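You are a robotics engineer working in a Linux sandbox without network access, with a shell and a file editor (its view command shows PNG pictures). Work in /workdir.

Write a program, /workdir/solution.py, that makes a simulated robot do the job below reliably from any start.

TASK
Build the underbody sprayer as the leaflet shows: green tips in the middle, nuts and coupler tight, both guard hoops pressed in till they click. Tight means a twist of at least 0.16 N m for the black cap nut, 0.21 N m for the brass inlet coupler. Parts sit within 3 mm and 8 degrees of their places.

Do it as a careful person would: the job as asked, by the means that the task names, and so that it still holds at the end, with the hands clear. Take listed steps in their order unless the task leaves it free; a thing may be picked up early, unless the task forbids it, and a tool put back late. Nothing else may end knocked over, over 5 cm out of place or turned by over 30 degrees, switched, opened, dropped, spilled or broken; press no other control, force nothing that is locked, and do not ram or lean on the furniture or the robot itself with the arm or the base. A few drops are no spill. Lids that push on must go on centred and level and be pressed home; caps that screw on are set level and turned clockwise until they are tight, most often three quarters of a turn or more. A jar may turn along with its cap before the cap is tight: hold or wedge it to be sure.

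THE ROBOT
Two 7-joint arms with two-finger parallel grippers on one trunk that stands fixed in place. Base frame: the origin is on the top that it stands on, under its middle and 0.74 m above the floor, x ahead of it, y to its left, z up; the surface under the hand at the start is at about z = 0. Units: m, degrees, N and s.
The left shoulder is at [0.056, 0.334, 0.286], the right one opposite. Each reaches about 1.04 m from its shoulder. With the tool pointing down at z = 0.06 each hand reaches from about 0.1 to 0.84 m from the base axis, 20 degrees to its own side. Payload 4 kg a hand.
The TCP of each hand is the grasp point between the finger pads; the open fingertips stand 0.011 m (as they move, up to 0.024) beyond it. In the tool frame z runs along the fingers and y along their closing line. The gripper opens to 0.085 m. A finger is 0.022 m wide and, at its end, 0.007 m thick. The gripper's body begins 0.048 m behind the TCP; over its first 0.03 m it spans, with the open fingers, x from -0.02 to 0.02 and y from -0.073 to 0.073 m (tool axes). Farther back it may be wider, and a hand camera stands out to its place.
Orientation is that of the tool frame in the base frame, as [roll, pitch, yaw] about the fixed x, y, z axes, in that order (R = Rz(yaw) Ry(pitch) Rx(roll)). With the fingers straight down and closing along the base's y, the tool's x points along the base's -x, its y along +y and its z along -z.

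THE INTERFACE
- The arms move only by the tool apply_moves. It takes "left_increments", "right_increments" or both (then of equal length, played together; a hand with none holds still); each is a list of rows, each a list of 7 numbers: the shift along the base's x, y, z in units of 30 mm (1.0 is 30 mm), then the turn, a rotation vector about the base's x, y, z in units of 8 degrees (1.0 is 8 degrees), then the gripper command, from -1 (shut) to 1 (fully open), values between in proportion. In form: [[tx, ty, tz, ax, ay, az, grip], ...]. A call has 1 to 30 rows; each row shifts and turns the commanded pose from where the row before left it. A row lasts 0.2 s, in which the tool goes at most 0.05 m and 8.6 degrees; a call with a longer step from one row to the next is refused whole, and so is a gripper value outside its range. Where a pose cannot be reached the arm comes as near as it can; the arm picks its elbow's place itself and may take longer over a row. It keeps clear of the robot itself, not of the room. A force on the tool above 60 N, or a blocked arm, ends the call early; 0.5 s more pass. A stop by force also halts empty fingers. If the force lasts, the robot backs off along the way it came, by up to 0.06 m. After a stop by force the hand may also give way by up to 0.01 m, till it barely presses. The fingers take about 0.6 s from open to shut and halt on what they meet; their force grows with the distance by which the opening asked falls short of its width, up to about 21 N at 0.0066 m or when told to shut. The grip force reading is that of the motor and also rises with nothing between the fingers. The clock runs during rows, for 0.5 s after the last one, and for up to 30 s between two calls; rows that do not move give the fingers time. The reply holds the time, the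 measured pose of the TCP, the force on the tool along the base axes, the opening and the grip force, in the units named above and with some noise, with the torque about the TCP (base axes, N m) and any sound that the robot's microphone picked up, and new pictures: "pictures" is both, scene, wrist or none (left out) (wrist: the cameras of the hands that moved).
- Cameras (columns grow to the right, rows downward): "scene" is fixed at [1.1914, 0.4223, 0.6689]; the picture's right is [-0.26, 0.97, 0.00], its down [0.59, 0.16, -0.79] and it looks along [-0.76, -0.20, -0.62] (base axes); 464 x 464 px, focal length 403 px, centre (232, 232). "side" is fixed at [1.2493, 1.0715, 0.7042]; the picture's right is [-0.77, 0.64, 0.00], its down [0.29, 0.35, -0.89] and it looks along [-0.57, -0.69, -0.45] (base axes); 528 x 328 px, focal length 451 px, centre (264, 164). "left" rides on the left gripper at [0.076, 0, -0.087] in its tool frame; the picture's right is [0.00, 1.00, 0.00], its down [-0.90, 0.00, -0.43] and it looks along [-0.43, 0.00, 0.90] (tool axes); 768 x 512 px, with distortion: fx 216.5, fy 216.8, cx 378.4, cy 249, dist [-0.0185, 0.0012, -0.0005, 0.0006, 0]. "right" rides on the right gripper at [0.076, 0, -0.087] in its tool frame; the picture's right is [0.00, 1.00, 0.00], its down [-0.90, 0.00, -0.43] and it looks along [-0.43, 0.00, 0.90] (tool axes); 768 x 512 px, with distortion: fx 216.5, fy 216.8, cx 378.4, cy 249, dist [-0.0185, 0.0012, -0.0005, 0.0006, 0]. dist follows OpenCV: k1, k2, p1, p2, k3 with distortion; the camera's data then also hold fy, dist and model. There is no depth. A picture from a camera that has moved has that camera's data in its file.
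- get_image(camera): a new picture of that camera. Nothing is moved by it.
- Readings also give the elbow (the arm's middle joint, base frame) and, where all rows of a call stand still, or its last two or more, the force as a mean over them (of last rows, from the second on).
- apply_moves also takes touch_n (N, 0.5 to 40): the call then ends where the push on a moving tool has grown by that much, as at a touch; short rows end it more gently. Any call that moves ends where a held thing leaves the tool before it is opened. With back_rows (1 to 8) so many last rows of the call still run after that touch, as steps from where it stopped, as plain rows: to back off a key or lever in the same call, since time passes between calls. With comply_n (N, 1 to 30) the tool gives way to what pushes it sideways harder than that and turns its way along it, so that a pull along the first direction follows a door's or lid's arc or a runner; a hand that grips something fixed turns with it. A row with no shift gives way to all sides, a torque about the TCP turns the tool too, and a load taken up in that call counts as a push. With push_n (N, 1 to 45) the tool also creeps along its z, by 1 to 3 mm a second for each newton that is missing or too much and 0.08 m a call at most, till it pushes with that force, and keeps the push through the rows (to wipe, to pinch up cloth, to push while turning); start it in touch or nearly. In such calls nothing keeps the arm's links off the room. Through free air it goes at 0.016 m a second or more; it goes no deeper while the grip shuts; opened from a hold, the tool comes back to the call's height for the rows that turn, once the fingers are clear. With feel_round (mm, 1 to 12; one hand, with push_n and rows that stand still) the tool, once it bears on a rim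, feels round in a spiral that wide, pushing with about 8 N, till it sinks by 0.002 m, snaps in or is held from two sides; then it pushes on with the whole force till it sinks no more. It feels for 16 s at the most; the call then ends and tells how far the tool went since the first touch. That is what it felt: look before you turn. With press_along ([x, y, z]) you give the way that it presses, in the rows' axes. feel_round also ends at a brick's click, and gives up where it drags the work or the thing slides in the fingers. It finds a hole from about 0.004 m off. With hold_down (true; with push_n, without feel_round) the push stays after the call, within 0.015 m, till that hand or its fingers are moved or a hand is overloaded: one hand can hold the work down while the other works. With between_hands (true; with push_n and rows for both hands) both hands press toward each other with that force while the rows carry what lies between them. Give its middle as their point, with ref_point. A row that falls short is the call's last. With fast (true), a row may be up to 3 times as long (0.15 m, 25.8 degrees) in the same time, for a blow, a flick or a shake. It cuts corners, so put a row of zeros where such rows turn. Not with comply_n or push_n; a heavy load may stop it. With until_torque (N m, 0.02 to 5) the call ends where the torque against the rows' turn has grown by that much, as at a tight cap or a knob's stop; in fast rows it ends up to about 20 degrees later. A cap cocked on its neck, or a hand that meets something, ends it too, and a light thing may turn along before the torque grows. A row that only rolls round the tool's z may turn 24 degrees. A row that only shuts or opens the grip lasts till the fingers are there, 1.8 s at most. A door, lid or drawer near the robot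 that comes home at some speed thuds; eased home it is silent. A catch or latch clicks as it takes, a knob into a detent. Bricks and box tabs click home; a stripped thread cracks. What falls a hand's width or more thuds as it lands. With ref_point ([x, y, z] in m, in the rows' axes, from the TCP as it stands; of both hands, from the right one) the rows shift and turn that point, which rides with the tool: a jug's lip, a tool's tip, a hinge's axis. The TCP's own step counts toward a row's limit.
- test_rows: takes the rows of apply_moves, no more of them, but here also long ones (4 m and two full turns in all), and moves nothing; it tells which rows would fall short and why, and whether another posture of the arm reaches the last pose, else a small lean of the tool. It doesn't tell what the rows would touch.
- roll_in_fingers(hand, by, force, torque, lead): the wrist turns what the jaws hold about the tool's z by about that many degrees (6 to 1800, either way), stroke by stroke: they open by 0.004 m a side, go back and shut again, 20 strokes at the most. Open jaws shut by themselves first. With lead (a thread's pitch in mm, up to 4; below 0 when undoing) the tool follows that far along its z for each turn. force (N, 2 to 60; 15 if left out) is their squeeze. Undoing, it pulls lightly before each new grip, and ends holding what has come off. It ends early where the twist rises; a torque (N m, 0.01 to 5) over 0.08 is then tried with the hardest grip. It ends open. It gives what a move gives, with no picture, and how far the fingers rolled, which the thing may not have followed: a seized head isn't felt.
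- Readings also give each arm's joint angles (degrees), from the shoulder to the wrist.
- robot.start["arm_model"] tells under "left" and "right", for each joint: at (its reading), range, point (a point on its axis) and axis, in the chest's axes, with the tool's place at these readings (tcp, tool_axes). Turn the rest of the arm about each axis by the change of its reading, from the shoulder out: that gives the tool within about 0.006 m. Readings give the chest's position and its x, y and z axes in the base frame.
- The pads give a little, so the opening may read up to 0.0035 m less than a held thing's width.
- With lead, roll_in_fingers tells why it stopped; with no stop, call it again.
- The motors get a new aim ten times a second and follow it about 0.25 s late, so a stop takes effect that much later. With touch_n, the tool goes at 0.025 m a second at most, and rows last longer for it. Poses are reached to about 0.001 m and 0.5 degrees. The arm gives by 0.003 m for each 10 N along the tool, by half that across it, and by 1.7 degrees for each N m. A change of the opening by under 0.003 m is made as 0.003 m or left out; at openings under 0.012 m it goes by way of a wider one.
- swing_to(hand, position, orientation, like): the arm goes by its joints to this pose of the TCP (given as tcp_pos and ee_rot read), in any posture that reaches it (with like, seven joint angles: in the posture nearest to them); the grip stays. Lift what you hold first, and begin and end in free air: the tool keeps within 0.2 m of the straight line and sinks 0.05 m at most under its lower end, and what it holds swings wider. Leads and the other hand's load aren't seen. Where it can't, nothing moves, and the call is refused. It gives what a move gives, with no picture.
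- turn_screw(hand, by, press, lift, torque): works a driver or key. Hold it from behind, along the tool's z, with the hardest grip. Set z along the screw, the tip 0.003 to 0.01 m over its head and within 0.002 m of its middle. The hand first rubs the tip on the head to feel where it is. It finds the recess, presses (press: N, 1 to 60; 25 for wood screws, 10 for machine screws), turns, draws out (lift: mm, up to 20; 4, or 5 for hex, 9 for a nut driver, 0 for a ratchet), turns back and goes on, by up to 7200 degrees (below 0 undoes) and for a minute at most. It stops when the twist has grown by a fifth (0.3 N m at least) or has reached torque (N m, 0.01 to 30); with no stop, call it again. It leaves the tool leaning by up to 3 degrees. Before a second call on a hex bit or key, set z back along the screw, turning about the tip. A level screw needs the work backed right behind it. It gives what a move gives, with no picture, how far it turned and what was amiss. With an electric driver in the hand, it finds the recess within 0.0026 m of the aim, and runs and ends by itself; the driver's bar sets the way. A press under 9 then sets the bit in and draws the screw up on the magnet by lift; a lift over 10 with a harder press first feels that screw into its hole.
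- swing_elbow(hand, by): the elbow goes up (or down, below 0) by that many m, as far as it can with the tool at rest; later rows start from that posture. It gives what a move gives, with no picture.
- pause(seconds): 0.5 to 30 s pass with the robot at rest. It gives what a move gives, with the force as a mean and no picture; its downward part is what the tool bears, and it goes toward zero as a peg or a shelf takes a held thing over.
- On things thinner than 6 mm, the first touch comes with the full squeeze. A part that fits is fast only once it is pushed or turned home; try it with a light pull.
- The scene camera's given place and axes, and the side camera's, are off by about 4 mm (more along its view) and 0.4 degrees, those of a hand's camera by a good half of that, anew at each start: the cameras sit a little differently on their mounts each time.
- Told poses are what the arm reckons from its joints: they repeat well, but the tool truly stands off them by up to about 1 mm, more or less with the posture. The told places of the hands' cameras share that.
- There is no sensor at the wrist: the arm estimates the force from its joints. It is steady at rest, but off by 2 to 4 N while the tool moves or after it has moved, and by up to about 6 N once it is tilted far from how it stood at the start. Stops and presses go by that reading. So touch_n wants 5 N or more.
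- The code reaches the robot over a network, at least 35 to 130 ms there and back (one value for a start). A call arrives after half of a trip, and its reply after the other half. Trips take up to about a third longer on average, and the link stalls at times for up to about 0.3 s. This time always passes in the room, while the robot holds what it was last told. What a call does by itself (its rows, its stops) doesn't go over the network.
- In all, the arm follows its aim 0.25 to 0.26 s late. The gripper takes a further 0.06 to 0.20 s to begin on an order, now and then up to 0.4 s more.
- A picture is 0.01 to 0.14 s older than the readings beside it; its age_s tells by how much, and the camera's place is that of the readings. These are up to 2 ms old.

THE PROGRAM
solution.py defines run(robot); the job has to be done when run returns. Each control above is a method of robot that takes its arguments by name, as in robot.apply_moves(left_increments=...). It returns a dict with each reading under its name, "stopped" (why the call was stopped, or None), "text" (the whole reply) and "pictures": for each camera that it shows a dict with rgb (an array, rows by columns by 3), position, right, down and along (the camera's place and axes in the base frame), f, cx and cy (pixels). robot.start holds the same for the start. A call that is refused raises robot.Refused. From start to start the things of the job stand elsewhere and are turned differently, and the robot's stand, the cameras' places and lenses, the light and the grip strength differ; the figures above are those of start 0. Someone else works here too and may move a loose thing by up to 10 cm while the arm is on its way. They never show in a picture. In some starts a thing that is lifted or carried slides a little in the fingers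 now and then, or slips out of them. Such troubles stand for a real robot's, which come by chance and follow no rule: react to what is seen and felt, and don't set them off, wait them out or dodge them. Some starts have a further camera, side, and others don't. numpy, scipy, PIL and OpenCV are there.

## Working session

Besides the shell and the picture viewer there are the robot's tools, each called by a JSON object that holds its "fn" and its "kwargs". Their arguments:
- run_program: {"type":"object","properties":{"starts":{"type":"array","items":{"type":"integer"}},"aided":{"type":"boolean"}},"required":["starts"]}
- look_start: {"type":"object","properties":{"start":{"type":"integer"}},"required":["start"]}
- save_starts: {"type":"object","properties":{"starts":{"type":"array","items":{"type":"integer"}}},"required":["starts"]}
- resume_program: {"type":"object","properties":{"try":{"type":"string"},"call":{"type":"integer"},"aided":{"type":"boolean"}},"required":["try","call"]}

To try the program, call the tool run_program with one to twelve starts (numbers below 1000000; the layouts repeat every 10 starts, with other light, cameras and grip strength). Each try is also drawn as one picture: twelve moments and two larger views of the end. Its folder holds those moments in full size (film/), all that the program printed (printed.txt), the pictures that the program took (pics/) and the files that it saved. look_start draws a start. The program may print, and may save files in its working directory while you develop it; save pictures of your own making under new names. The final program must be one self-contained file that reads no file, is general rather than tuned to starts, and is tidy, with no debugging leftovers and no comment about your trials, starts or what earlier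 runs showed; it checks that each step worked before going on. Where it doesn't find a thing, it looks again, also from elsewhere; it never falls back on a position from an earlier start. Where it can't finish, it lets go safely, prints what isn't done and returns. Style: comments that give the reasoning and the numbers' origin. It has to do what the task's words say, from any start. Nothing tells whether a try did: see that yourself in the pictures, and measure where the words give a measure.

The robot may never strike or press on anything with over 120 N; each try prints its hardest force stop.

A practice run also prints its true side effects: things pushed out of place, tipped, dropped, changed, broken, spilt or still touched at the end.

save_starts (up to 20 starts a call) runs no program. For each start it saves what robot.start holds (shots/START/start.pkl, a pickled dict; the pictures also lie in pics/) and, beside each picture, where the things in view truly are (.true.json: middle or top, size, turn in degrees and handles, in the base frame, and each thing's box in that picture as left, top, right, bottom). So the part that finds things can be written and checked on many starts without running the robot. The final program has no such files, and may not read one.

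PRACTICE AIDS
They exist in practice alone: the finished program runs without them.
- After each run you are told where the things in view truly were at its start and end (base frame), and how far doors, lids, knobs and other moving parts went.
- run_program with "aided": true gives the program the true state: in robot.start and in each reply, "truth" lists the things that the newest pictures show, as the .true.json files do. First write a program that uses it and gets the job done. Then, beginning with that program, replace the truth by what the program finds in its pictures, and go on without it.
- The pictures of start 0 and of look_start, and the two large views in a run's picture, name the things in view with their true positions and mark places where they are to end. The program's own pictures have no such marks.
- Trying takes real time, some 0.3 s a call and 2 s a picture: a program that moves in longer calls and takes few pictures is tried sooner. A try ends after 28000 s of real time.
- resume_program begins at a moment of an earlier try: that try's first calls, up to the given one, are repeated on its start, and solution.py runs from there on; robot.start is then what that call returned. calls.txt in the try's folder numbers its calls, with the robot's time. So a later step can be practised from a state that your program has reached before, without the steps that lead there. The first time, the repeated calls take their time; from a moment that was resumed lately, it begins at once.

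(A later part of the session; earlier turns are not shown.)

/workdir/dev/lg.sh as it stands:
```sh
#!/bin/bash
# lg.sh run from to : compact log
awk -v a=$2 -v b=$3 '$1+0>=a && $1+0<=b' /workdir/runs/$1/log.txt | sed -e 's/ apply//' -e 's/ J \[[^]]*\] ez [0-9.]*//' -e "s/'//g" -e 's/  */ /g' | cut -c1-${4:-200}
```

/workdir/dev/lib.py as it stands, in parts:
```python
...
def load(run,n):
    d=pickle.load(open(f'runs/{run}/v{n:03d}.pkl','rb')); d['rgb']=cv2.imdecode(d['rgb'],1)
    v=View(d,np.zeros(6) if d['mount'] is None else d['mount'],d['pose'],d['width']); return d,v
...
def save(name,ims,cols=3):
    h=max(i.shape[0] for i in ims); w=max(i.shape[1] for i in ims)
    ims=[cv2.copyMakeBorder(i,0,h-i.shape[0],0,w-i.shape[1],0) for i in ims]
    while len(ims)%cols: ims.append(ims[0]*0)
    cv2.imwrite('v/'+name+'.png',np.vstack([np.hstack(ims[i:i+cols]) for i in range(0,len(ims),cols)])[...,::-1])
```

View /workdir/v/ends.png

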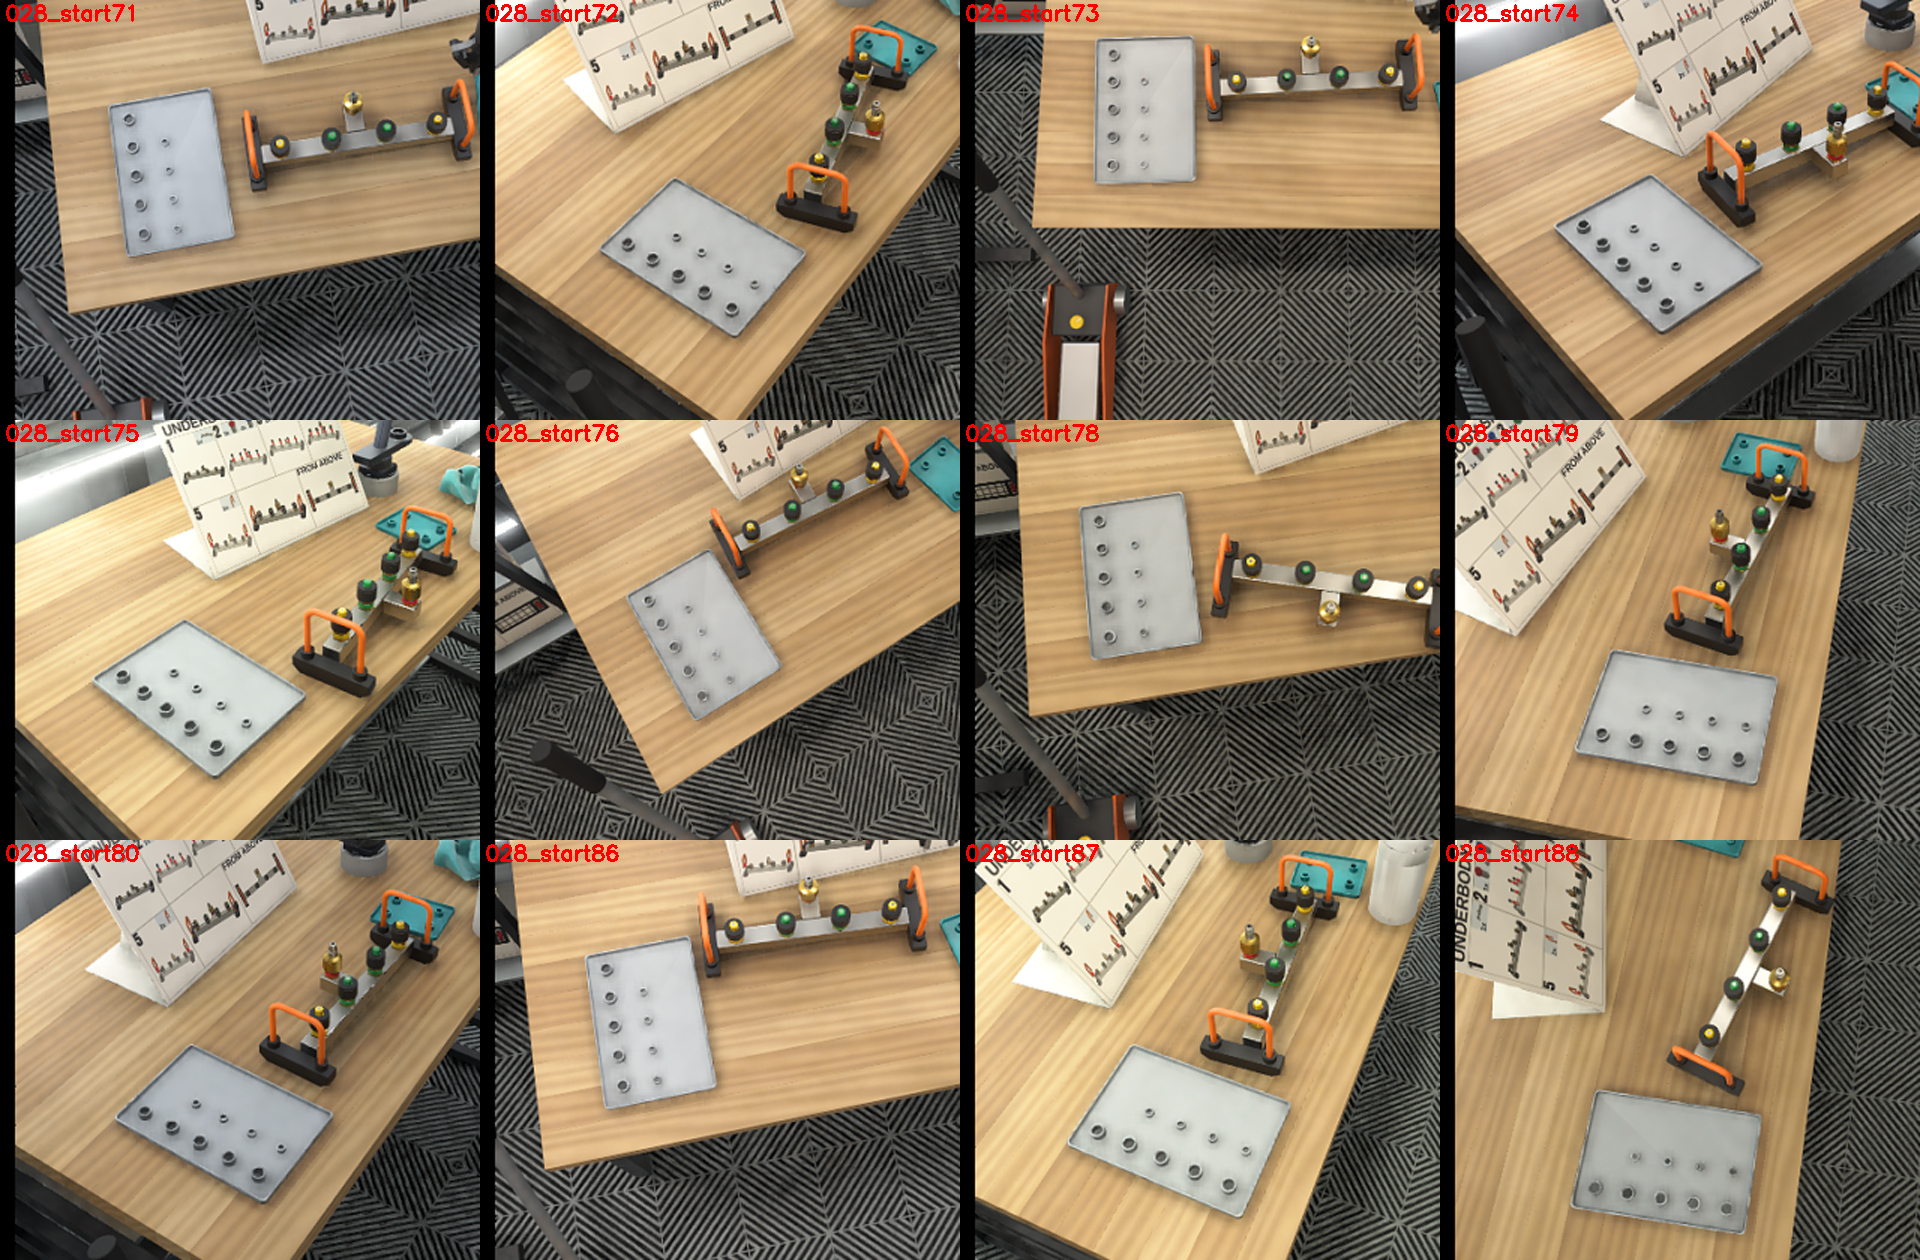

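```bash
cd /workdir; f(){ dev/lg.sh $1 $2 $3 230 | grep -v "edges\|fast" | sed 's/STOP stopped in row \([0-9]*\).*/STOP \1/'; echo; }; f 028_start71 940 960; f 028_start76 205 260;  f 028_start87 160 206 | head -40; f 028_start87 930 981 | grep -v VIEW
```

```text
 942.4 #578 20 p [367.8 166.9 203.5 65.0 -0.2 0.0] F [-0.1, -0.7, -0.9] Mz 0.05 w 84.7 
 942.4 VIEW 76
 945.1 #580 10 p [372.3 172.7 197.5 0.0 5.1 0.0] F [-0.6, -0.9, -0.6] Mz 0.17 w 84.7 
 945.1 VIEW 77
 945.1 best 160 [ 0.3943 0.1741 -179.5821] [] share 0.53
 945.1 SURVEY bar [ 0.3943 0.1741 -179.5821] tray [0.7196 0.1707 0.4495] leaflet [ 0.316 -0.013 -176. ] mount [-4.9588 1.4688 -1.1148 0.8911 7.3217 0.8481]
 945.1 brass coupler [576.6 50.9 15.9] yaw 111 tilt 90 score 0.89
 945.1 TAKE brass coupler [576.6 50.9 15.9] yaw 111 tilt 90 score 0.89 pose [572.8 60.9 27.7 -68.9 42.0 0.0] open 42.0 cost 6.1 -> brass coupler [304.0 80.0 12.5] yaw 164 tilt 0 score 0.00 tool [-16. -48. 0.] for (0, 46)
 950.2 #582 15 p [562.9 88.2 88.0 -68.8 21.1 0.1] F [0.4, -0.8, 0.8] Mz 0.16 w 42.0 
 950.2 VIEW 78
 950.2 REPLAN brass coupler [576.6 50.9 15.9] yaw 111 tilt 90 score 0.89 pose [572.8 60.9 27.7 -68.9 42.0 0.0] open 42.0 cost 6.1 -> brass coupler [304.0 80.0 12.5] yaw 164 tilt 0 score 0.00 tool [-16. -48. 0.]
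 952.5 #584 4 p [572.8 61.2 72.5 -68.6 42.1 -0.1] F [0.5, 0.2, 1.1] Mz 0.18 w 42.0 
 952.5 VIEW 79
 952.5 identify brass coupler [575.0 51.9 15.9] yaw 113 tilt 90 score 0.85
 952.5 REPLAN brass coupler [575.0 51.9 15.9] yaw 113 tilt 90 score 0.89 pose [571.2 60.9 31.2 -67.3 42.0 0.0] open 42.0 cost 6.5 -> brass coupler [304.0 80.0 12.5] yaw 164 tilt 0 score 0.00 tool [-16. -48. 0.]
 954.6 #586 1 p [571.5 61.4 75.7 -67.3 42.1 -0.1] F [0.6, -0.1, 1.0] Mz 0.07 w 42.0 
 957.3 #587 11 {touch_n: 8} p [571.9 59.4 40.8 -67.5 41.7 0.0] F [1.1, 1.7, 1.7] Mz -0.03 w 42.0 STOP 10
 957.3 PRINT Trying again: the fingers met something beside the brass coupler.
 959.2 #588 7 p [571.8 59.7 111.0 -67.5 41.7 0.1] F [0.1, 1.5, 0.1] Mz -0.07 w 42.0 

 207.4 #117 10 {touch_n: 6} p [549.1 73.2 115.6 -30.2 -0.0 0.3] F [-0.4, 1.5, 1.6] Mz 0.09 w 12.8 
 207.4 INSERTED True above rest -0.6 nudge 0.0 -0.1
 208.3 #118 1 p [549.3 73.2 114.4 -29.9 -0.0 0.2] F [0.0, 0.9, -1.1] Mz 0.02 w 20.7 
 209.9 #119 5 p [548.6 73.1 159.4 -29.9 -0.0 0.2] F [0.3, 1.2, -0.5] Mz -0.14 w 20.7 
 211.2 #120 3 p [482.8 111.9 164.5 -29.9 0.1 0.2] F [0.9, 0.3, -0.6] Mz -0.12 w 20.7 
 211.2 VIEW 31
 211.2 SEEN yellow tip [549.8 72.9 91.5] yaw 176 tilt 0 score 0.76
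 211.2 DONE yellow tip (-132, -12) turned 0
 211.2 TAKE yellow tip [721.9 170.0 15.0] yaw 0 tilt 0 score 0.80 pose [721.9 170.0 40.3 -10.0 0.0 0.0] open 22.5 cost 0.0 for (132, -12)
 214.4 #122 6 p [647.7 183.6 88.3 -10.1 -0.0 0.1] F [-0.3, 0.9, 0.9] Mz -0.1 w 39.6 
 214.4 VIEW 32
 214.4 REPLAN yellow tip [722.2 170.1 15.0] yaw 0 tilt 0 score 0.80 pose [722.2 170.1 40.3 -10.0 0.0 0.0] open 22.5 cost 0.0
 215.9 #124 3 p [722.3 169.6 84.9 -10.1 -0.1 0.1] F [-0.7, 0.6, 1.4] Mz -0.02 w 39.6 
 215.9 VIEW 33
 215.9 identify yellow tip [721.9 169.9 15.0] yaw 0 tilt 0 score 0.90
 217.8 #126 1 p [722.3 169.6 85.1 -10.1 -0.0 0.1] F [-0.4, 0.6, 1.2] Mz -0.03 w 22.8 
 220.6 #127 11 {touch_n: 8} p [722.7 169.8 40.4 -10.1 -0.0 0.1] F [0.3, 1.0, 0.0] Mz 0.02 w 22.8 
 221.7 #128 1 p [722.7 169.8 40.3 -10.1 -0.0 0.1] F [0.4, 1.0, 0.0] Mz 0.02 w 12.8 
 223.9 #129 8 p [722.7 169.9 86.4 -10.1 -0.0 0.1] F [0.7, 0.9, -0.3] Mz -0.15 w 12.8 
 223.9 PUT yellow tip (132, -12)
 227.1 #130 12 p [236.5 150.7 159.0 -50.0 0.1 0.2] F [0.3, 0.8, 0.3] Mz -0.06 w 12.8 
 227.1 VIEW 34
 227.1 INHAND yellow tip shift 4.0 1.0 0.0 score 0.86 
 227.1 SEEN None
 227.1 SEEN blue strainer [285.7 92.7 83.0] yaw 176 tilt 0 score 0.82
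 227.1 LOCATE yellow tip [285.7 92.7 91.5] yaw 176 tilt 0 score 0.00 off bar model 0.5 0.5 0.0
 228.3 #132 2 p [285.9 92.0 142.7 -50.0 -0.2 0.1] F [-0.8, 1.4, 0.5] Mz -0.08 w 12.8 
 229.6 #133 4 {touch_n: 8} p [285.5 92.2 126.5 -49.9 -0.1 0.1] F [1.1, 1.6, -0.6] Mz 0.0 w 12.8 
 231.9 #134 10 {touch_n: 6} p [285.5 92.2 120.6 -49.9 -0.1 0.1] F [1.7, 1.7, 0.3] Mz 0.04 w 12.8 STOP 8
 232.8 #135 2 p [286.1 91.7 126.5 -49.9 -0.1 0.1] F [1.3, 1.1, 0.2] Mz -0.16 w 12.8 
 233.6 #136 1 {touch_n: 8} p [287.1 91.1 126.7 -49.9 -0.1 0.1] F [1.0, 0.8, 0.4] Mz -0.1 w 12.8 
 235.6 #137 10 {touch_n: 6} p [286.5 91.8 120.7 -49.9 -0.1 0.1] F [1.9, 1.8, 0.6] Mz 0.06 w 12.8 STOP 7
 236.5 #138 2 p [287.1 91.3 126.8 -49.9 -0.1 0.1] F [0.6, 0.5, -0.4] Mz -0.1 w 12.8 
 237.4 #139 1 {touch_n: 8} p [285.4 93.1 126.7 -49.9 0.5 -0.2] F [0.8, 0.5, -0.3] Mz -0.11 w 12.8 
 239.7 #140 10 {touch_n: 6} p [285.5 92.4 120.6 -49.9 0.5 -0.2] F [1.3, 1.5, 0.7] Mz -0.02 w 12.8 STOP 8
 240.6 #141 2 p [285.3 92.8 126.5 -50.4 -0.1 0.1] F [0.8, 0.7, 0.3] Mz -0.08 w 12.8 
 241.4 #142 1 {touch_n: 8} p [286.9 93.1 127.2 -50.4 -0.1 0.1] F [-0.3, 1.1, 1.1] Mz -0.05 w 12.8 
 243.8 #143 10 {touch_n: 6} p [286.7 93.3 120.7 -50.4 -0.1 0.1] F [0.2, 1.5, 0.4] Mz -0.05 w 12.8 STOP 9
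 244.7 #144 2 p [286.7 93.4 127.0 -49.9 -0.1 0.1] F [-0.3, 0.5, -1.0] Mz -0.15 w 12.8 
 245.5 #145 1 {touch_n: 8} p [285.7 91.5 127.3 -49.9 -0.1 0.1] F [-0.4, 0.1, -0.5] Mz -0.09 w 12.8 
 247.7 #146 10 {touch_n: 6} p [285.4 91.9 120.6 -49.9 -0.2 0.1] F [0.2, 1.5, 0.9] Mz -0.1 w 12.8 STOP 8
 248.6 #147 2 p [285.5 91.9 127.0 -49.9 -0.1 0.1] F [1.1, 0.4, 0.9] Mz -0.1 w 12.8 
 249.4 #148 1 {touch_n: 8} p [287.3 90.7 127.0 -49.9 0.4 0.2] F [0.5, 1.5, 0.6] Mz -0.07 w 12.8 
 250.4 #149 10 {touch_n: 6} p [287.6 90.5 126.6 -49.9 0.3 0.2] F [0.4, 1.1, 1.4] Mz -0.06 w 12.8 STOP 2
 251.2 #150 1 p [287.2 90.7 130.1 -49.9 -0.1 0.1] F [1.1, 1.4, 0.3] Mz -0.15 w 12.8 
 252.2 #151 2 {touch_n: 8} p [284.5 94.2 129.5 -49.9 -0.1 0.1] F [1.0, 0.9, 1.2] Mz -0.11 w 12.8 
 255.1 #152 13 {touch_n: 6} p [284.5 93.7 120.7 -49.9 -0.1 0.1] F [1.1, 1.9, 0.1] Mz -0.06 w 12.8 STOP 12
 256.0 #153 2 p [284.3 93.9 129.3 -49.9 -0.1 0.1] F [0.8, 1.4, -0.2] Mz -0.08 w 12.8 
 257.6 #154 5 p [283.9 94.0 174.7 -49.9 -0.1 0.1] F [0.4, 1.6, 0.4] Mz -0.13 w 12.8 
 257.6 INSERTED False above rest 57.9 nudge -2.1 1.7
 257.6 PRINT Trying again: the yellow tip would not go in.
 259.6 #155 7 p [284.5 94.1 244.6 -49.9 -0.1 0.1] F [0.7, 0.7, -0.7] Mz -0.04 w 12.8 

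 160.9 #90 4 p [685.3 271.6 95.2 -10.0 -13.9 0.0] F [-0.6, 1.3, -1.2] Mz -0.06 w 40.4 
 160.9 VIEW 25
 160.9 identify blue strainer [680.2 273.8 31.5] yaw 0 tilt 0 score 0.82
 162.4 #92 1 p [685.3 271.8 95.4 -10.0 -13.9 0.0] F [-0.6, 1.4, -1.2] Mz -0.06 w 28.3 
 165.2 #93 11 {touch_n: 8} p [684.9 272.4 51.0 -10.0 -13.9 0.0] F [0.0, 1.0, -1.2] Mz 0.09 w 28.3 
 166.1 #94 1 p [685.4 271.7 51.6 -10.0 -13.8 0.0] F [0.7, 1.4, -0.1] Mz 0.05 w 18.9 
 168.3 #95 8 p [685.5 271.8 96.8 -10.0 -13.8 0.0] F [-0.5, 0.3, -1.5] Mz 0.01 w 18.9 
 168.3 PUT blue strainer (132, -12)
 172.1 #96 14 p [134.0 239.9 186.1 -60.2 -6.9 0.0] F [1.1, 0.3, -1.2] Mz 0.02 w 18.9 
 172.1 VIEW 26
 172.1 INHAND blue strainer shift -0.8 -0.2 -0.0 score 0.94 
 172.1 SEEN None
 172.1 LOCATE blue strainer [164.3 186.2 83.0] yaw 179 tilt 0 score 0.00 off bar model -0.4 -0.7 0.0
 173.6 #98 2 p [166.5 181.1 145.3 -60.0 -13.5 0.1] F [0.5, 0.5, -1.8] Mz -0.09 w 18.9 
 174.9 #99 4 {touch_n: 8} p [167.1 181.4 129.3 -60.0 -13.7 0.0] F [0.5, 0.0, -1.8] Mz -0.03 w 18.9 
 177.6 #100 24 {touch_n: 6} p [166.8 180.0 120.2 -60.0 -13.6 -0.2] F [0.8, 1.6, -2.8] Mz 0.12 w 18.9 STOP 11
 178.5 #101 2 p [166.7 181.5 129.7 -60.0 -14.1 -0.1] F [-0.1, -0.5, -4.2] Mz -0.15 w 18.9 
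 179.3 #102 1 {touch_n: 8} p [168.1 181.0 130.0 -60.0 -14.1 -0.2] F [-1.1, -0.9, -4.0] Mz -0.08 w 18.9 
 181.9 #103 24 {touch_n: 6} p [167.4 180.3 121.7 -60.1 -14.0 -0.4] F [-0.5, -0.7, -2.1] Mz 0.01 w 18.9 STOP 9
 182.8 #104 2 p [167.8 181.2 129.4 -59.9 -13.9 0.4] F [-0.3, 0.7, -3.1] Mz -0.04 w 18.9 
 183.6 #105 1 {touch_n: 8} p [167.2 183.0 129.4 -59.9 -13.9 0.4] F [-0.6, -0.1, -2.4] Mz 0.03 w 18.9 
 185.6 #106 24 {touch_n: 6} p [166.9 181.9 123.7 -59.9 -13.9 0.4] F [-0.5, 1.0, -1.4] Mz -0.03 w 18.9 STOP 7
 186.5 #107 2 p [167.5 183.2 129.7 -60.1 -13.9 -0.1] F [-1.8, 0.1, -3.7] Mz -0.13 w 18.9 
 187.3 #108 1 {touch_n: 8} p [167.7 182.1 129.5 -60.1 -14.0 -0.1] F [-1.8, 0.0, -2.9] Mz -0.19 w 18.9 
 189.8 #109 24 {touch_n: 6} p [167.2 180.8 121.4 -60.2 -13.7 -0.6] F [-3.2, -2.5, -1.0] Mz -0.11 w 18.9 STOP 10
 190.8 #110 2 p [167.9 182.1 129.8 -60.1 -14.0 0.4] F [-1.1, 0.6, -3.1] Mz -0.11 w 18.9 
 191.5 #111 1 {touch_n: 8} p [167.0 181.7 129.5 -60.1 -14.0 0.4] F [-0.3, 0.4, -3.3] Mz -0.07 w 18.9 
 194.0 #112 24 {touch_n: 6} p [166.0 180.2 120.2 -60.1 -13.8 0.3] F [-0.2, -3.0, -2.4] Mz -0.09 w 18.9 STOP 10
 195.0 #113 2 p [166.4 181.7 130.3 -60.0 -13.8 0.3] F [-0.8, -1.1, -2.9] Mz -0.1 w 18.9 
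 195.7 #114 1 {touch_n: 8} p [167.9 180.5 129.9 -60.0 -13.9 0.3] F [-1.2, -0.8, -3.2] Mz -0.08 w 18.9 
 197.8 #115 24 {touch_n: 6} p [168.3 180.4 123.2 -60.0 -13.9 0.2] F [-0.4, -1.4, -0.1] Mz -0.07 w 18.9 STOP 7
 198.7 #116 2 p [168.0 180.6 130.0 -59.7 -13.9 -0.2] F [1.4, -2.0, -2.3] Mz -0.04 w 18.9 
 199.5 #117 1 {touch_n: 8} p [166.4 183.1 130.1 -59.8 -13.8 -0.2] F [2.3, -1.5, -1.7] Mz -0.08 w 18.9 
 202.2 #118 24 {touch_n: 6} p [166.1 182.5 121.5 -60.2 -13.5 -0.4] F [1.0, -0.5, -2.5] Mz -0.02 w 18.9 STOP 11
 203.1 #119 2 p [166.5 183.4 129.0 -60.0 -13.9 0.1] F [1.1, 0.5, -3.6] Mz -0.07 w 18.9 
 204.7 #120 5 p [166.2 183.6 174.2 -60.0 -13.9 0.2] F [1.1, -0.9, -3.4] Mz -0.01 w 18.9 
 204.7 INSERTED False above rest 71.1 nudge -0.9 2.2
 204.7 PRINT Trying again: the blue strainer would not go in.

 933.0 #593 11 {touch_n: 5} p [388.6 75.2 22.2 23.4 54.2 -0.3] F [2.2, 1.4, -0.1] Mz -0.08 w 32.0 STOP 11
 934.0 #594 1 p [388.6 75.2 22.1 23.4 54.2 -0.3] F [1.8, 1.4, -0.9] Mz -0.08 w 40.0 
 935.5 #595 5 p [387.6 75.6 66.6 23.4 54.1 -0.3] F [2.9, -1.3, -1.1] Mz 0.3 w 40.0 
 935.5 TAKE brass coupler [400.0 80.0 12.5] yaw 23 tilt 0 score 0.00 pose [400.0 80.0 31.9 -40.0 0.0 0.0] open 42.0 cost 0.0 for (0, 46)
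 937.6 #596 6 p [388.5 75.5 330.0 22.7 53.8 0.1] F [1.3, 2.0, -1.8] Mz -0.2 w 40.0 
 943.0 #597 swing 0 {hand: left, position: [0.35, 0.22, 0.33], orientation: [180, 0, 0], like: [20, 2, 0, 102, 0, 76, -20]} p [350.9 220.8 329.5 0.0 -0.0 0.1] F [3.6, -0.6, -2.0] Mz -0.01 w 40.0 
 945.0 #598 7 p [360.2 112.2 85.1 -40.0 -0.1 -0.2] F [2.3, -0.6, -0.3] Mz 0.03 w 43.2 
 945.0 PRINT Trying again: the brass coupler is not where it was.
 947.1 #600 7 p [360.7 112.3 156.4 -39.9 -0.0 -0.2] F [-0.3, -0.4, 0.1] Mz -0.11 w 43.2 
 949.0 #601 6 p [289.5 170.2 203.8 -74.9 -0.0 0.2] F [1.8, -0.9, -2.7] Mz 0.05 w 85.2 
 953.6 #603 20 p [287.3 159.2 203.5 65.0 0.1 -0.1] F [0.5, -0.6, -0.7] Mz 0.02 w 85.2 
 956.3 #605 10 p [291.8 164.5 197.1 0.0 5.1 0.2] F [0.6, 0.6, -0.7] Mz -0.06 w 85.2 
 956.3 best 160 [ 0.3062 0.1894 -175.9215] [] share 0.53
 959.0 #607 8 p [524.8 0.7 143.1 -17.0 8.0 0.2] F [0.1, -0.6, -3.2] Mz 0.01 w 85.2 
 960.6 #609 5 p [523.1 154.0 143.5 -10.4 8.2 -0.1] F [2.1, 0.0, -1.2] Mz 0.04 w 85.2 
 962.3 #611 5 p [521.6 295.9 143.3 -2.3 7.9 -0.1] F [2.5, -1.4, -2.3] Mz -0.02 w 85.2 
 962.3 best 270 [ 0.6214 0.1682 -0.3417] [] share 0.51
 962.3 SURVEY bar [ 0.3062 0.1894 -175.9215] tray [ 0.6214 0.1682 -0.3417] leaflet [ 0.259 -0.061 -176. ] mount [-1.7025 -3.9849 -4.4312 -7.7389 3.2276 5.7444]
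 962.3 brass coupler [335.5 63.2 12.5] yaw 0 tilt 0 score 0.63
 962.3 TAKE brass coupler [335.5 63.2 12.5] yaw 0 tilt 0 score 0.63 pose [335.5 63.2 31.9 -40.0 0.0 0.0] open 42.0 cost 0.0 for (0, 46)
 968.2 #613 13 p [315.1 79.9 85.9 -39.8 -0.1 0.1] F [-0.6, 0.0, -0.4] Mz 0.07 w 41.6 
 968.2 REPLAN brass coupler [335.2 64.5 12.5] yaw 0 tilt 0 score 0.63 pose [335.2 64.5 31.9 -40.0 0.0 0.0] open 42.0 cost 0.0
 969.5 #615 2 p [335.1 64.5 76.5 -39.8 -0.1 0.1] F [0.2, 0.8, 0.1] Mz 0.02 w 41.6 
 969.5 identify brass coupler [334.9 64.8 12.5] yaw 0 tilt 0 score 0.73
 970.9 #617 1 p [335.2 64.9 76.8 -39.8 -0.0 0.1] F [0.4, 0.9, -0.1] Mz 0.0 w 41.6 
 973.6 #618 11 {touch_n: 8} p [335.1 64.4 31.5 -40.3 -0.1 0.1] F [1.7, -0.9, 0.6] Mz 0.04 w 41.6 
 975.3 #619 1 p [335.1 64.3 31.4 -40.3 -0.1 0.1] F [1.5, -0.8, 0.5] Mz 0.07 w 31.2 
 977.5 #620 8 p [335.1 64.5 77.0 -40.3 -0.0 0.1] F [3.1, -1.0, -1.6] Mz 0.03 w 31.2 
 977.5 PUT brass coupler (0, 46)
 978.7 #621 12 p [307.0 74.5 105.0 -12.9 0.2 -0.2] F [1.2, 0.0, -1.0] Mz 0.01 w 17.2 STOP 4
 978.7 PRINT Trying again: a move ended early (stopped in row 4 (left hand): the held thing left the tool; the commanded pose is now the measured one).
 979.7 #622 1 p [307.0 74.4 105.1 -12.9 0.2 -0.2] F [1.0, 0.0, -1.2] Mz 0.03 w 24.8 
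```

```bash
cd /workdir; f(){ dev/lg.sh $1 $2 $3 230 | grep -v "edges\|fast\|VIEW" | sed 's/STOP stopped in row \([0-9]*\).*/STOP \1/'; echo; }; f 028_start71 960 1000; f 023_start61 905 965; cat > /tmp/a.py <<'E'
exec(open('dev/lib.py').read())
ims=[load('028_start71',n)[0]['rgb'] for n in (78,79)]
save('a',ims,2)
E
python3 /tmp/a.py
```

```text
 960.8 #589 5 p [570.8 59.8 330.3 -67.5 41.7 0.2] F [1.0, 0.4, 1.4] Mz 0.03 w 42.0 
 965.8 #590 swing 0 {hand: left, position: [0.35, 0.22, 0.33], orientation: [180, 0, 0], like: [20, 2, 0, 102, 0, 76, -20]} p [349.8 219.7 330.1 -0.1 -0.1 0.0] F [-0.2, -1.0, -1.6] Mz 0.09 w 42.0 
 968.5 #591 11 p [417.6 162.7 203.1 -75.0 -0.2 0.0] F [-0.1, -0.2, -0.2] Mz 0.21 w 85.2 
 973.2 #593 20 p [416.2 151.5 202.9 65.2 -0.0 -0.2] F [0.2, 0.2, 0.0] Mz 0.04 w 85.2 
 975.9 #595 10 p [420.2 156.8 196.9 0.0 5.1 -0.1] F [0.1, -0.3, 0.2] Mz 0.09 w 85.2 
 975.9 best 160 [ 0.3943 0.1736 -179.5403] [] share 0.51
 979.0 #597 8 p [662.3 8.0 143.2 -13.7 7.9 0.2] F [0.0, -0.5, 0.1] Mz 0.11 w 85.2 
 980.9 #599 5 p [661.3 162.3 143.4 -7.6 8.1 -0.1] F [0.1, -0.5, -0.1] Mz 0.1 w 85.2 
 982.5 #601 5 p [661.2 305.3 143.2 -1.5 8.2 0.0] F [-0.3, -0.9, -1.6] Mz 0.08 w 85.2 
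 982.5 best 270 [0.7186 0.1701 0.3729] [] share 0.45
 982.5 SURVEY bar [ 0.3943 0.1736 -179.5403] tray [0.7186 0.1701 0.3729] leaflet [ 0.316 -0.013 -176. ] mount [-4.9588 1.4688 -1.1148 0.8911 7.3217 0.8481]
 982.5 brass coupler [576.4 50.7 15.9] yaw 112 tilt 90 score 0.89
 982.5 TAKE brass coupler [576.4 50.7 15.9] yaw 112 tilt 90 score 0.89 pose [572.4 60.6 27.7 -67.8 42.0 0.0] open 42.0 cost 6.1 -> brass coupler [304.0 80.0 12.5] yaw 164 tilt 0 score 0.00 tool [-16. -48. 0.] for (0, 46)
 989.3 #603 14 p [561.0 87.4 87.9 -67.8 21.0 0.0] F [0.3, -0.8, 0.1] Mz 0.05 w 41.5 
 989.3 REPLAN brass coupler [576.4 50.7 15.9] yaw 112 tilt 90 score 0.89 pose [572.4 60.6 27.7 -67.8 42.0 0.0] open 42.0 cost 6.1 -> brass coupler [304.0 80.0 12.5] yaw 164 tilt 0 score 0.00 tool [-16. -48. 0.]
 991.6 #605 4 p [572.7 60.0 72.8 -67.8 41.8 0.0] F [-0.2, 0.5, 0.7] Mz 0.23 w 41.5 
 991.6 identify brass coupler [574.9 52.0 15.9] yaw 113 tilt 90 score 0.85
 991.6 REPLAN brass coupler [574.9 52.0 15.9] yaw 113 tilt 90 score 0.89 pose [571.1 61.0 31.2 -67.3 42.0 0.0] open 42.0 cost 6.5 -> brass coupler [304.0 80.0 12.5] yaw 164 tilt 0 score 0.00 tool [-16. -48. 0.]
 993.7 #607 1 p [571.2 60.6 75.7 -67.3 41.8 0.0] F [0.1, -0.6, 0.3] Mz 0.16 w 41.5 
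 996.5 #608 11 {touch_n: 8} p [571.5 59.9 32.5 -67.3 41.5 0.0] F [4.1, -2.2, 3.3] Mz -0.1 w 41.5 
 998.1 #609 1 p [571.1 59.3 31.7 -67.2 41.7 -0.1] F [2.3, -1.9, 2.0] Mz 0.16 w 31.9 

 908.7 #567 20 p [375.8 170.2 202.8 65.1 -0.1 -0.1] F [1.4, 1.6, 1.5] Mz 0.09 w 85.1 
 911.6 #569 10 p [380.8 175.6 196.5 -0.1 4.8 0.3] F [-1.2, 1.0, 0.0] Mz 0.03 w 85.1 
 911.6 best 160 [ 0.4108 0.1791 -180.0417] [] share 0.64
 911.6 SURVEY bar [ 0.4108 0.1791 -180.0417] tray [ 0.7191 0.1687 359.7911] leaflet [ 0.313 -0.013 -176. ] mount [-0.6895 1.6056 -0.8078 -3.8157 2.6188 0.409 ]
 911.6 brass coupler [575.7 50.3 15.9] yaw 111 tilt 90 score 0.91
 911.6 TAKE brass coupler [575.7 50.3 15.9] yaw 111 tilt 90 score 0.91 pose [571.8 60.2 27.7 -68.6 42.0 0.0] open 42.0 cost 4.9 -> brass coupler [496.0 296.0 12.5] yaw -155 tilt 0 score 0.00 tool [ 25. -48. 0.] for (0, 46)
 916.7 #571 15 p [560.7 87.9 87.4 -68.5 21.2 0.0] F [0.8, 0.3, 1.7] Mz 0.05 w 42.4 
 916.7 REPLAN brass coupler [575.7 50.3 15.9] yaw 111 tilt 90 score 0.91 pose [571.8 60.2 27.7 -68.6 42.0 0.0] open 42.0 cost 4.9 -> brass coupler [496.0 296.0 12.5] yaw -155 tilt 0 score 0.00 tool [ 25. -48. 0.]
 919.0 #573 4 p [571.4 60.0 73.3 -68.7 41.9 0.0] F [0.2, 0.1, 2.2] Mz 0.03 w 42.4 
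 919.0 identify brass coupler [575.8 50.7 15.9] yaw 112 tilt 90 score 0.86
 919.0 REPLAN brass coupler [575.8 50.7 15.9] yaw 112 tilt 90 score 0.91 pose [571.9 60.6 27.7 -68.4 42.0 0.0] open 42.0 cost 4.9 -> brass coupler [496.0 296.0 12.5] yaw -155 tilt 0 score 0.00 tool [ 25. -48. 0.]
 921.2 #575 1 p [571.3 60.2 72.9 -68.2 41.9 -0.1] F [-0.1, 0.8, 2.4] Mz 0.04 w 42.4 
 923.7 #576 11 {touch_n: 8} p [571.3 59.3 39.0 -68.2 41.7 0.0] F [-0.4, 0.7, 3.7] Mz -0.14 w 42.4 STOP 9
 923.7 PRINT Trying again: the fingers met something beside the brass coupler.
 925.6 #577 7 p [571.6 60.9 109.0 -68.1 41.8 -0.1] F [-0.4, 1.8, 2.8] Mz -0.19 w 42.4 
 928.0 #578 5 p [572.2 60.6 328.9 -68.1 41.9 -0.2] F [1.8, 0.9, 2.7] Mz -0.04 w 42.4 
 933.0 #579 swing 0 {hand: left, position: [0.35, 0.22, 0.33], orientation: [180, 0, 0], like: [20, 2, 0, 102, 0, 76, -20]} p [350.0 220.4 328.7 -0.3 0.2 0.0] F [-0.5, 2.1, 0.1] Mz 0.24 w 42.4 
 936.6 #580 11 p [433.9 167.0 204.5 -74.7 0.1 0.1] F [-1.5, 1.7, -0.9] Mz 0.05 w 85.1 
 941.3 #582 20 p [432.2 155.7 204.2 65.0 -0.4 0.0] F [-1.2, 1.9, -0.7] Mz 0.09 w 85.1 
 944.0 #584 10 p [436.8 161.0 197.6 0.2 4.8 0.2] F [-1.0, 1.5, -0.9] Mz 0.13 w 85.1 
 944.0 best 160 [ 0.411 0.1794 -180.0112] [] share 0.63
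 946.9 #586 8 p [661.6 5.7 143.1 -13.4 7.9 -0.2] F [-0.8, 1.0, -0.6] Mz 0.19 w 85.1 
 948.7 #588 5 p [661.0 159.4 144.1 -8.0 8.2 0.0] F [-0.4, 1.2, 0.2] Mz 0.03 w 85.1 
 950.5 #590 5 p [660.9 303.0 143.6 -1.5 8.1 -0.2] F [-1.0, 1.2, -0.6] Mz 0.11 w 85.1 
 950.5 best 270 [ 0.7195 0.169 -0.2605] [] share 0.69
 950.5 SURVEY bar [ 0.411 0.1794 -180.0112] tray [ 0.7195 0.169 -0.2605] leaflet [ 0.313 -0.013 -176. ] mount [-0.6895 1.6056 -0.8078 -3.8157 2.6188 0.409 ]
 950.5 brass coupler [576.0 50.1 15.9] yaw 111 tilt 90 score 0.89
 950.5 TAKE brass coupler [576.0 50.1 15.9] yaw 111 tilt 90 score 0.89 pose [572.1 60.0 27.7 -68.5 42.0 0.0] open 42.0 cost 4.9 -> brass coupler [496.0 296.0 12.5] yaw -155 tilt 0 score 0.00 tool [ 25. -48. 0.] for (0, 46)
 957.7 #592 15 p [561.4 86.5 87.7 -68.3 20.8 0.1] F [0.7, 0.6, 0.3] Mz 0.17 w 41.6 
 957.7 REPLAN brass coupler [576.0 50.1 15.9] yaw 111 tilt 90 score 0.89 pose [572.1 60.0 27.7 -68.5 42.0 0.0] open 42.0 cost 4.9 -> brass coupler [496.0 296.0 12.5] yaw -155 tilt 0 score 0.00 tool [ 25. -48. 0.]
 959.9 #594 4 p [572.8 59.0 73.1 -68.4 41.8 -0.3] F [0.3, 1.3, 2.2] Mz 0.05 w 41.6 
 959.9 identify brass coupler [575.9 50.8 15.9] yaw 112 tilt 90 score 0.87
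 959.9 REPLAN brass coupler [575.9 50.8 15.9] yaw 112 tilt 90 score 0.89 pose [572.0 60.7 27.7 -68.4 42.0 0.0] open 42.0 cost 4.9 -> brass coupler [496.0 296.0 12.5] yaw -155 tilt 0 score 0.00 tool [ 25. -48. 0.]
 962.0 #596 1 p [572.8 60.5 73.1 -68.3 41.8 -0.3] F [0.6, 1.2, 2.9] Mz 0.01 w 41.6 
 964.8 #597 11 {touch_n: 8} p [572.9 59.9 28.2 -68.8 41.6 0.4] F [2.0, -1.7, 5.4] Mz 0.15 w 41.6 
```

View /workdir/v/a.png

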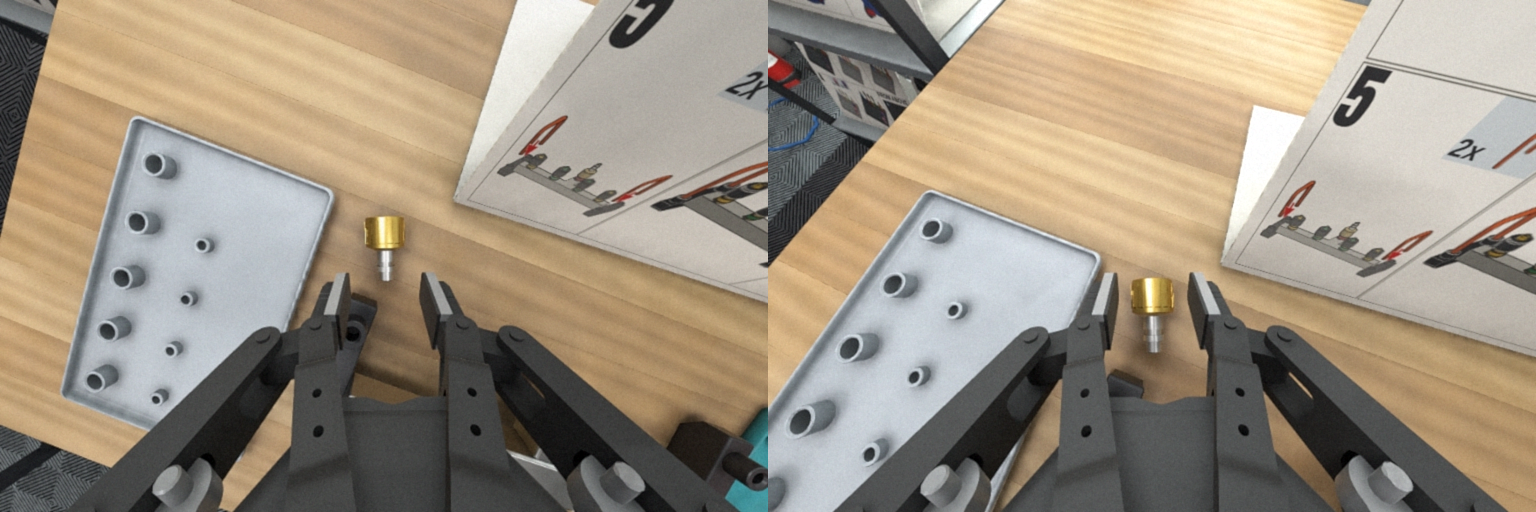

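```bash
cd /workdir; grep -E "#(582|584|586|587|588|603|605|607|608|609|610) " runs/028_start71/log.txt | cut -c1-330; grep -E "#(573|575|576|596|597|598|599) " runs/023_start61/log.txt | cut -c1-200; grep "TAKE brass" -A12 runs/018_start51/log.txt | grep "#" | head -7| cut -c1-200; ls runs/028_start71/film
```

```text
 950.2   #582 apply 15  p [562.9 88.2 88.0 -68.8 21.1 0.1] F [0.4, -0.8, 0.8] Mz 0.16 w 42.0 J [6, 41, -16, 97, -11, 30, 61] ez 0.60  
 952.5   #584 apply 4  p [572.8 61.2 72.5 -68.6 42.1 -0.1] F [0.5, 0.2, 1.1] Mz 0.18 w 42.0 J [-18, 56, -45, 106, -16, 7, 81] ez 0.53  
 954.6   #586 apply 1  p [571.5 61.4 75.7 -67.3 42.1 -0.1] F [0.6, -0.1, 1.0] Mz 0.07 w 42.0 J [-18, 55, -45, 107, -17, 6, 80] ez 0.53  
 957.3   #587 apply 11 {'touch_n': 8} p [571.9 59.4 40.8 -67.5 41.7 0.0] F [1.1, 1.7, 1.7] Mz -0.03 w 42.0 J [-17, 60, -44, 107, -15, 2, 81] ez 0.50 STOP stopped in row 10 (left hand): the force on the tool changed by as much as was asked; the commanded pose now l 
 959.2   #588 apply 7  p [571.8 59.7 111.0 -67.5 41.7 0.1] F [0.1, 1.5, 0.1] Mz -0.07 w 42.0 J [-18, 50, -44, 106, -17, 10, 76] ez 0.56  
 989.3   #603 apply 14  p [561.0 87.4 87.9 -67.8 21.0 0.0] F [0.3, -0.8, 0.1] Mz 0.05 w 41.5 J [-2, 44, -31, 97, 10, 29, 41] ez 0.59  
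 991.6   #605 apply 4  p [572.7 60.0 72.8 -67.8 41.8 0.0] F [-0.2, 0.5, 0.7] Mz 0.23 w 41.5 J [-19, 57, -47, 106, 11, 6, 54] ez 0.52  
 993.7   #607 apply 1  p [571.2 60.6 75.7 -67.3 41.8 0.0] F [0.1, -0.6, 0.3] Mz 0.16 w 41.5 J [-19, 56, -47, 107, 10, 6, 53] ez 0.52  
 996.5   #608 apply 11 {'touch_n': 8} p [571.5 59.9 32.5 -67.3 41.5 0.0] F [4.1, -2.2, 3.3] Mz -0.1 w 41.5 J [-18, 61, -44, 107, 12, 1, 54] ez 0.49  
 998.1   #609 apply 1  p [571.1 59.3 31.7 -67.2 41.7 -0.1] F [2.3, -1.9, 2.0] Mz 0.16 w 31.9 J [-18, 61, -44, 107, 12, 1, 54] ez 0.49  
1000.3   #610 apply 8  p [571.4 60.9 77.3 -66.9 42.1 -0.1] F [0.5, -0.3, -1.6] Mz 0.1 w 31.9 J [-20, 56, -47, 107, 11, 5, 53] ez 0.52  
 919.0   #573 apply 4  p [571.4 60.0 73.3 -68.7 41.9 0.0] F [0.2, 0.1, 2.2] Mz 0.03 w 42.4 J [-18, 55, -44, 106, -19, 7, 83] ez 0.53  
 921.2   #575 apply 1  p [571.3 60.2 72.9 -68.2 41.9 -0.1] F [-0.1, 0.8, 2.4] Mz 0.04 w 42.4 J [-18, 55, -44, 107, -19, 6, 82] ez 0.53  
 923.7   #576 apply 11 {'touch_n': 8} p [571.3 59.3 39.0 -68.2 41.7 0.0] F [-0.4, 0.7, 3.7] Mz -0.14 w 42.4 J [-18, 60, -44, 107, -17, 3, 84] ez 0.50 STOP stopped in row 9 (left hand): the force on th
 962.0   #596 apply 1  p [572.8 60.5 73.1 -68.3 41.8 -0.3] F [0.6, 1.2, 2.9] Mz 0.01 w 41.6 J [-20, 57, -48, 106, 12, 7, 53] ez 0.52  
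 964.8   #597 apply 11 {'touch_n': 8} p [572.9 59.9 28.2 -68.8 41.6 0.4] F [2.0, -1.7, 5.4] Mz 0.15 w 41.6 J [-18, 62, -45, 106, 14, 2, 54] ez 0.49  
 966.3   #598 apply 1  p [572.7 59.7 27.3 -68.5 41.8 0.2] F [1.9, -0.8, 2.9] Mz -0.05 w 31.9 J [-18, 62, -45, 106, 14, 2, 54] ez 0.49  
 968.5   #599 apply 8  p [572.2 60.4 72.5 -68.4 42.2 0.2] F [0.7, -0.1, 0.2] Mz -0.13 w 31.9 J [-20, 57, -48, 107, 13, 6, 52] ez 0.52  
 930.8   #576 apply 15  p [561.4 89.5 87.7 -68.5 20.9 0.2] F [-2.0, -3.0, 0.8] Mz 0.2 w 42.4 J [-2, 44, -30, 97, 8, 29, 44] ez 0.59  
 933.0   #578 apply 4  p [572.2 61.7 72.7 -68.5 41.8 0.2] F [-1.1, -1.9, -0.8] Mz 0.18 w 42.4 J [-20, 57, -47, 106, 8, 6, 57] ez 0.52  
 935.1   #580 apply 1  p [571.7 62.6 72.5 -68.5 41.8 0.2] F [-1.2, -2.0, -0.7] Mz 0.23 w 42.4 J [-20, 57, -47, 106, 8, 6, 57] ez 0.52  
 937.9   #581 apply 11 {'touch_n': 8} p [571.8 61.7 28.4 -68.1 41.9 -0.3] F [-1.5, -3.8, -0.9] Mz 0.31 w 42.4 J [-19, 62, -45, 106, 10, 2, 58] ez 0.48  
 939.4   #582 apply 1  p [571.5 61.7 28.6 -67.8 41.9 -0.4] F [-1.6, -3.8, -0.6] Mz 0.44 w 31.9 J [-18, 62, -45, 106, 10, 2, 58] ez 0.49  
 941.6   #583 apply 8  p [571.2 62.3 73.8 -67.9 41.9 -0.3] F [-1.1, -1.9, -1.3] Mz 0.25 w 31.9 J [-20, 57, -47, 107, 8, 6, 56] ez 0.52  
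 960.6   #589 apply 20  p [341.6 104.8 85.4 -40.1 0.2 0.0] F [-0.7, -0.8, 1.0] Mz 0.05 w 43.1 J [32, 28, -8, 120, 7, 32, -5] ez 0.66  
00_0s.png
01_56s.png
02_98s.png
03_143s.png
04_208s.png
05_288s.png
06_445s.png
07_611s.png
08_797s.png
09_932s.png
10_1091s.png
11_1256s.png
```

```bash
cd /workdir; ls -t dev | head -40 | tr '\n' ' '; grep -n "def find_top" -A28 src/*.py | cut -d- -f3- ; grep -n "^MAP\|^CELL\|^STRAINER_RINGS\|^TIP_RINGS\|^PORTS\|^SOCKETS\|^LEAFLET_HALF" -A1 src/*.py | cut -d: -f3-; ls shots | tr '\n' ' '
```

```text
ends.py t_route.py t_nut.py t_empty.py t_ins.py t_caps.py x_hoops.py mkh.sh t_fuzz2.py t_fuzz.py hook.py t_port.py t_scores.py takes.py t_tips.py tips.py t_plan.py x_coupler.py lg.sh short.py sub.py lib.py t3.py t2.py t1.py col.py xlib.py e6.py a_arm_old.py lie.py mv.py e5.py e4.py e3.py fitbar.py geo.py ba.py e2.py mont.py e1.py src/3_fixtures.py:145:def find_top(views):
    """A map of the table's top, and one of how far the bare wood reaches round each cell."""
    wood = (level_map(views, 'wood', 0) > 0.4).astype(np.uint8)
    wood = cv2.morphologyEx(wood, cv2.MORPH_OPEN, np.ones((3, 3), np.uint8))
    _, labels, stats, _ = cv2.connectedComponentsWithStats(wood)
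    wood &= stats[labels, cv2.CC_STAT_AREA] > 500
    top = np.zeros_like(wood)
    cv2.fillConvexPoly(top, cv2.convexHull(cv2.findNonZero(wood)), 1)
    return top, cv2.distanceTransform(wood, cv2.DIST_L2, 5) * CELL


def in_tray(points, tray, margin=0.0):
    local = (points[..., :2] - tray[:2]) @ np.array([heading(tray[2]), heading(tray[2] + 90)]).T[:2]
    return (abs(local) < np.array(TRAY_HALF) * MM + margin).all(-1)
CELL = 0.003
MAP_X, MAP_Y = np.arange(-0.2, 1.0, CELL), np.arange(-0.4, 0.6, CELL)
MAP = np.stack(np.meshgrid(MAP_X, MAP_Y, indexing='ij'), -1)
src/2_view.py-109-
--
PORTS = [(-132, -12), (-46, -12), (46, -12), (132, -12), (0, 46)]   # the last is the inlet
src/3_fixtures.py-7-PORT_TOP, SOCKET_TOP, FOOT_X, SOCKET_Y = 78, 44, 178, 45
--
SOCKETS = [(x, y) for x in (-FOOT_X, FOOT_X) for y in (-SOCKET_Y, SOCKET_Y)]
src/3_fixtures.py-10-TRAY_HALF, TRAY_FLOOR, RIM_TOP = (90, 135), 4, 12   # inside the rim
STRAINER_RINGS = [(58, y) for y in (-104, -52, 0, 52, 104)]
TIP_RINGS = [(2, y) for y in (-52, 0, 52, 104)]
src/3_fixtures.py-13-
--
LEAFLET_HALF, LEAFLET_TOP = 213, 270
src/3_fixtures.py-53-LEAFLET_PATTERN = [
0 1 10 11 12 13 14 15 16 17 18 19 2 3 5 6 7 8 9 
```

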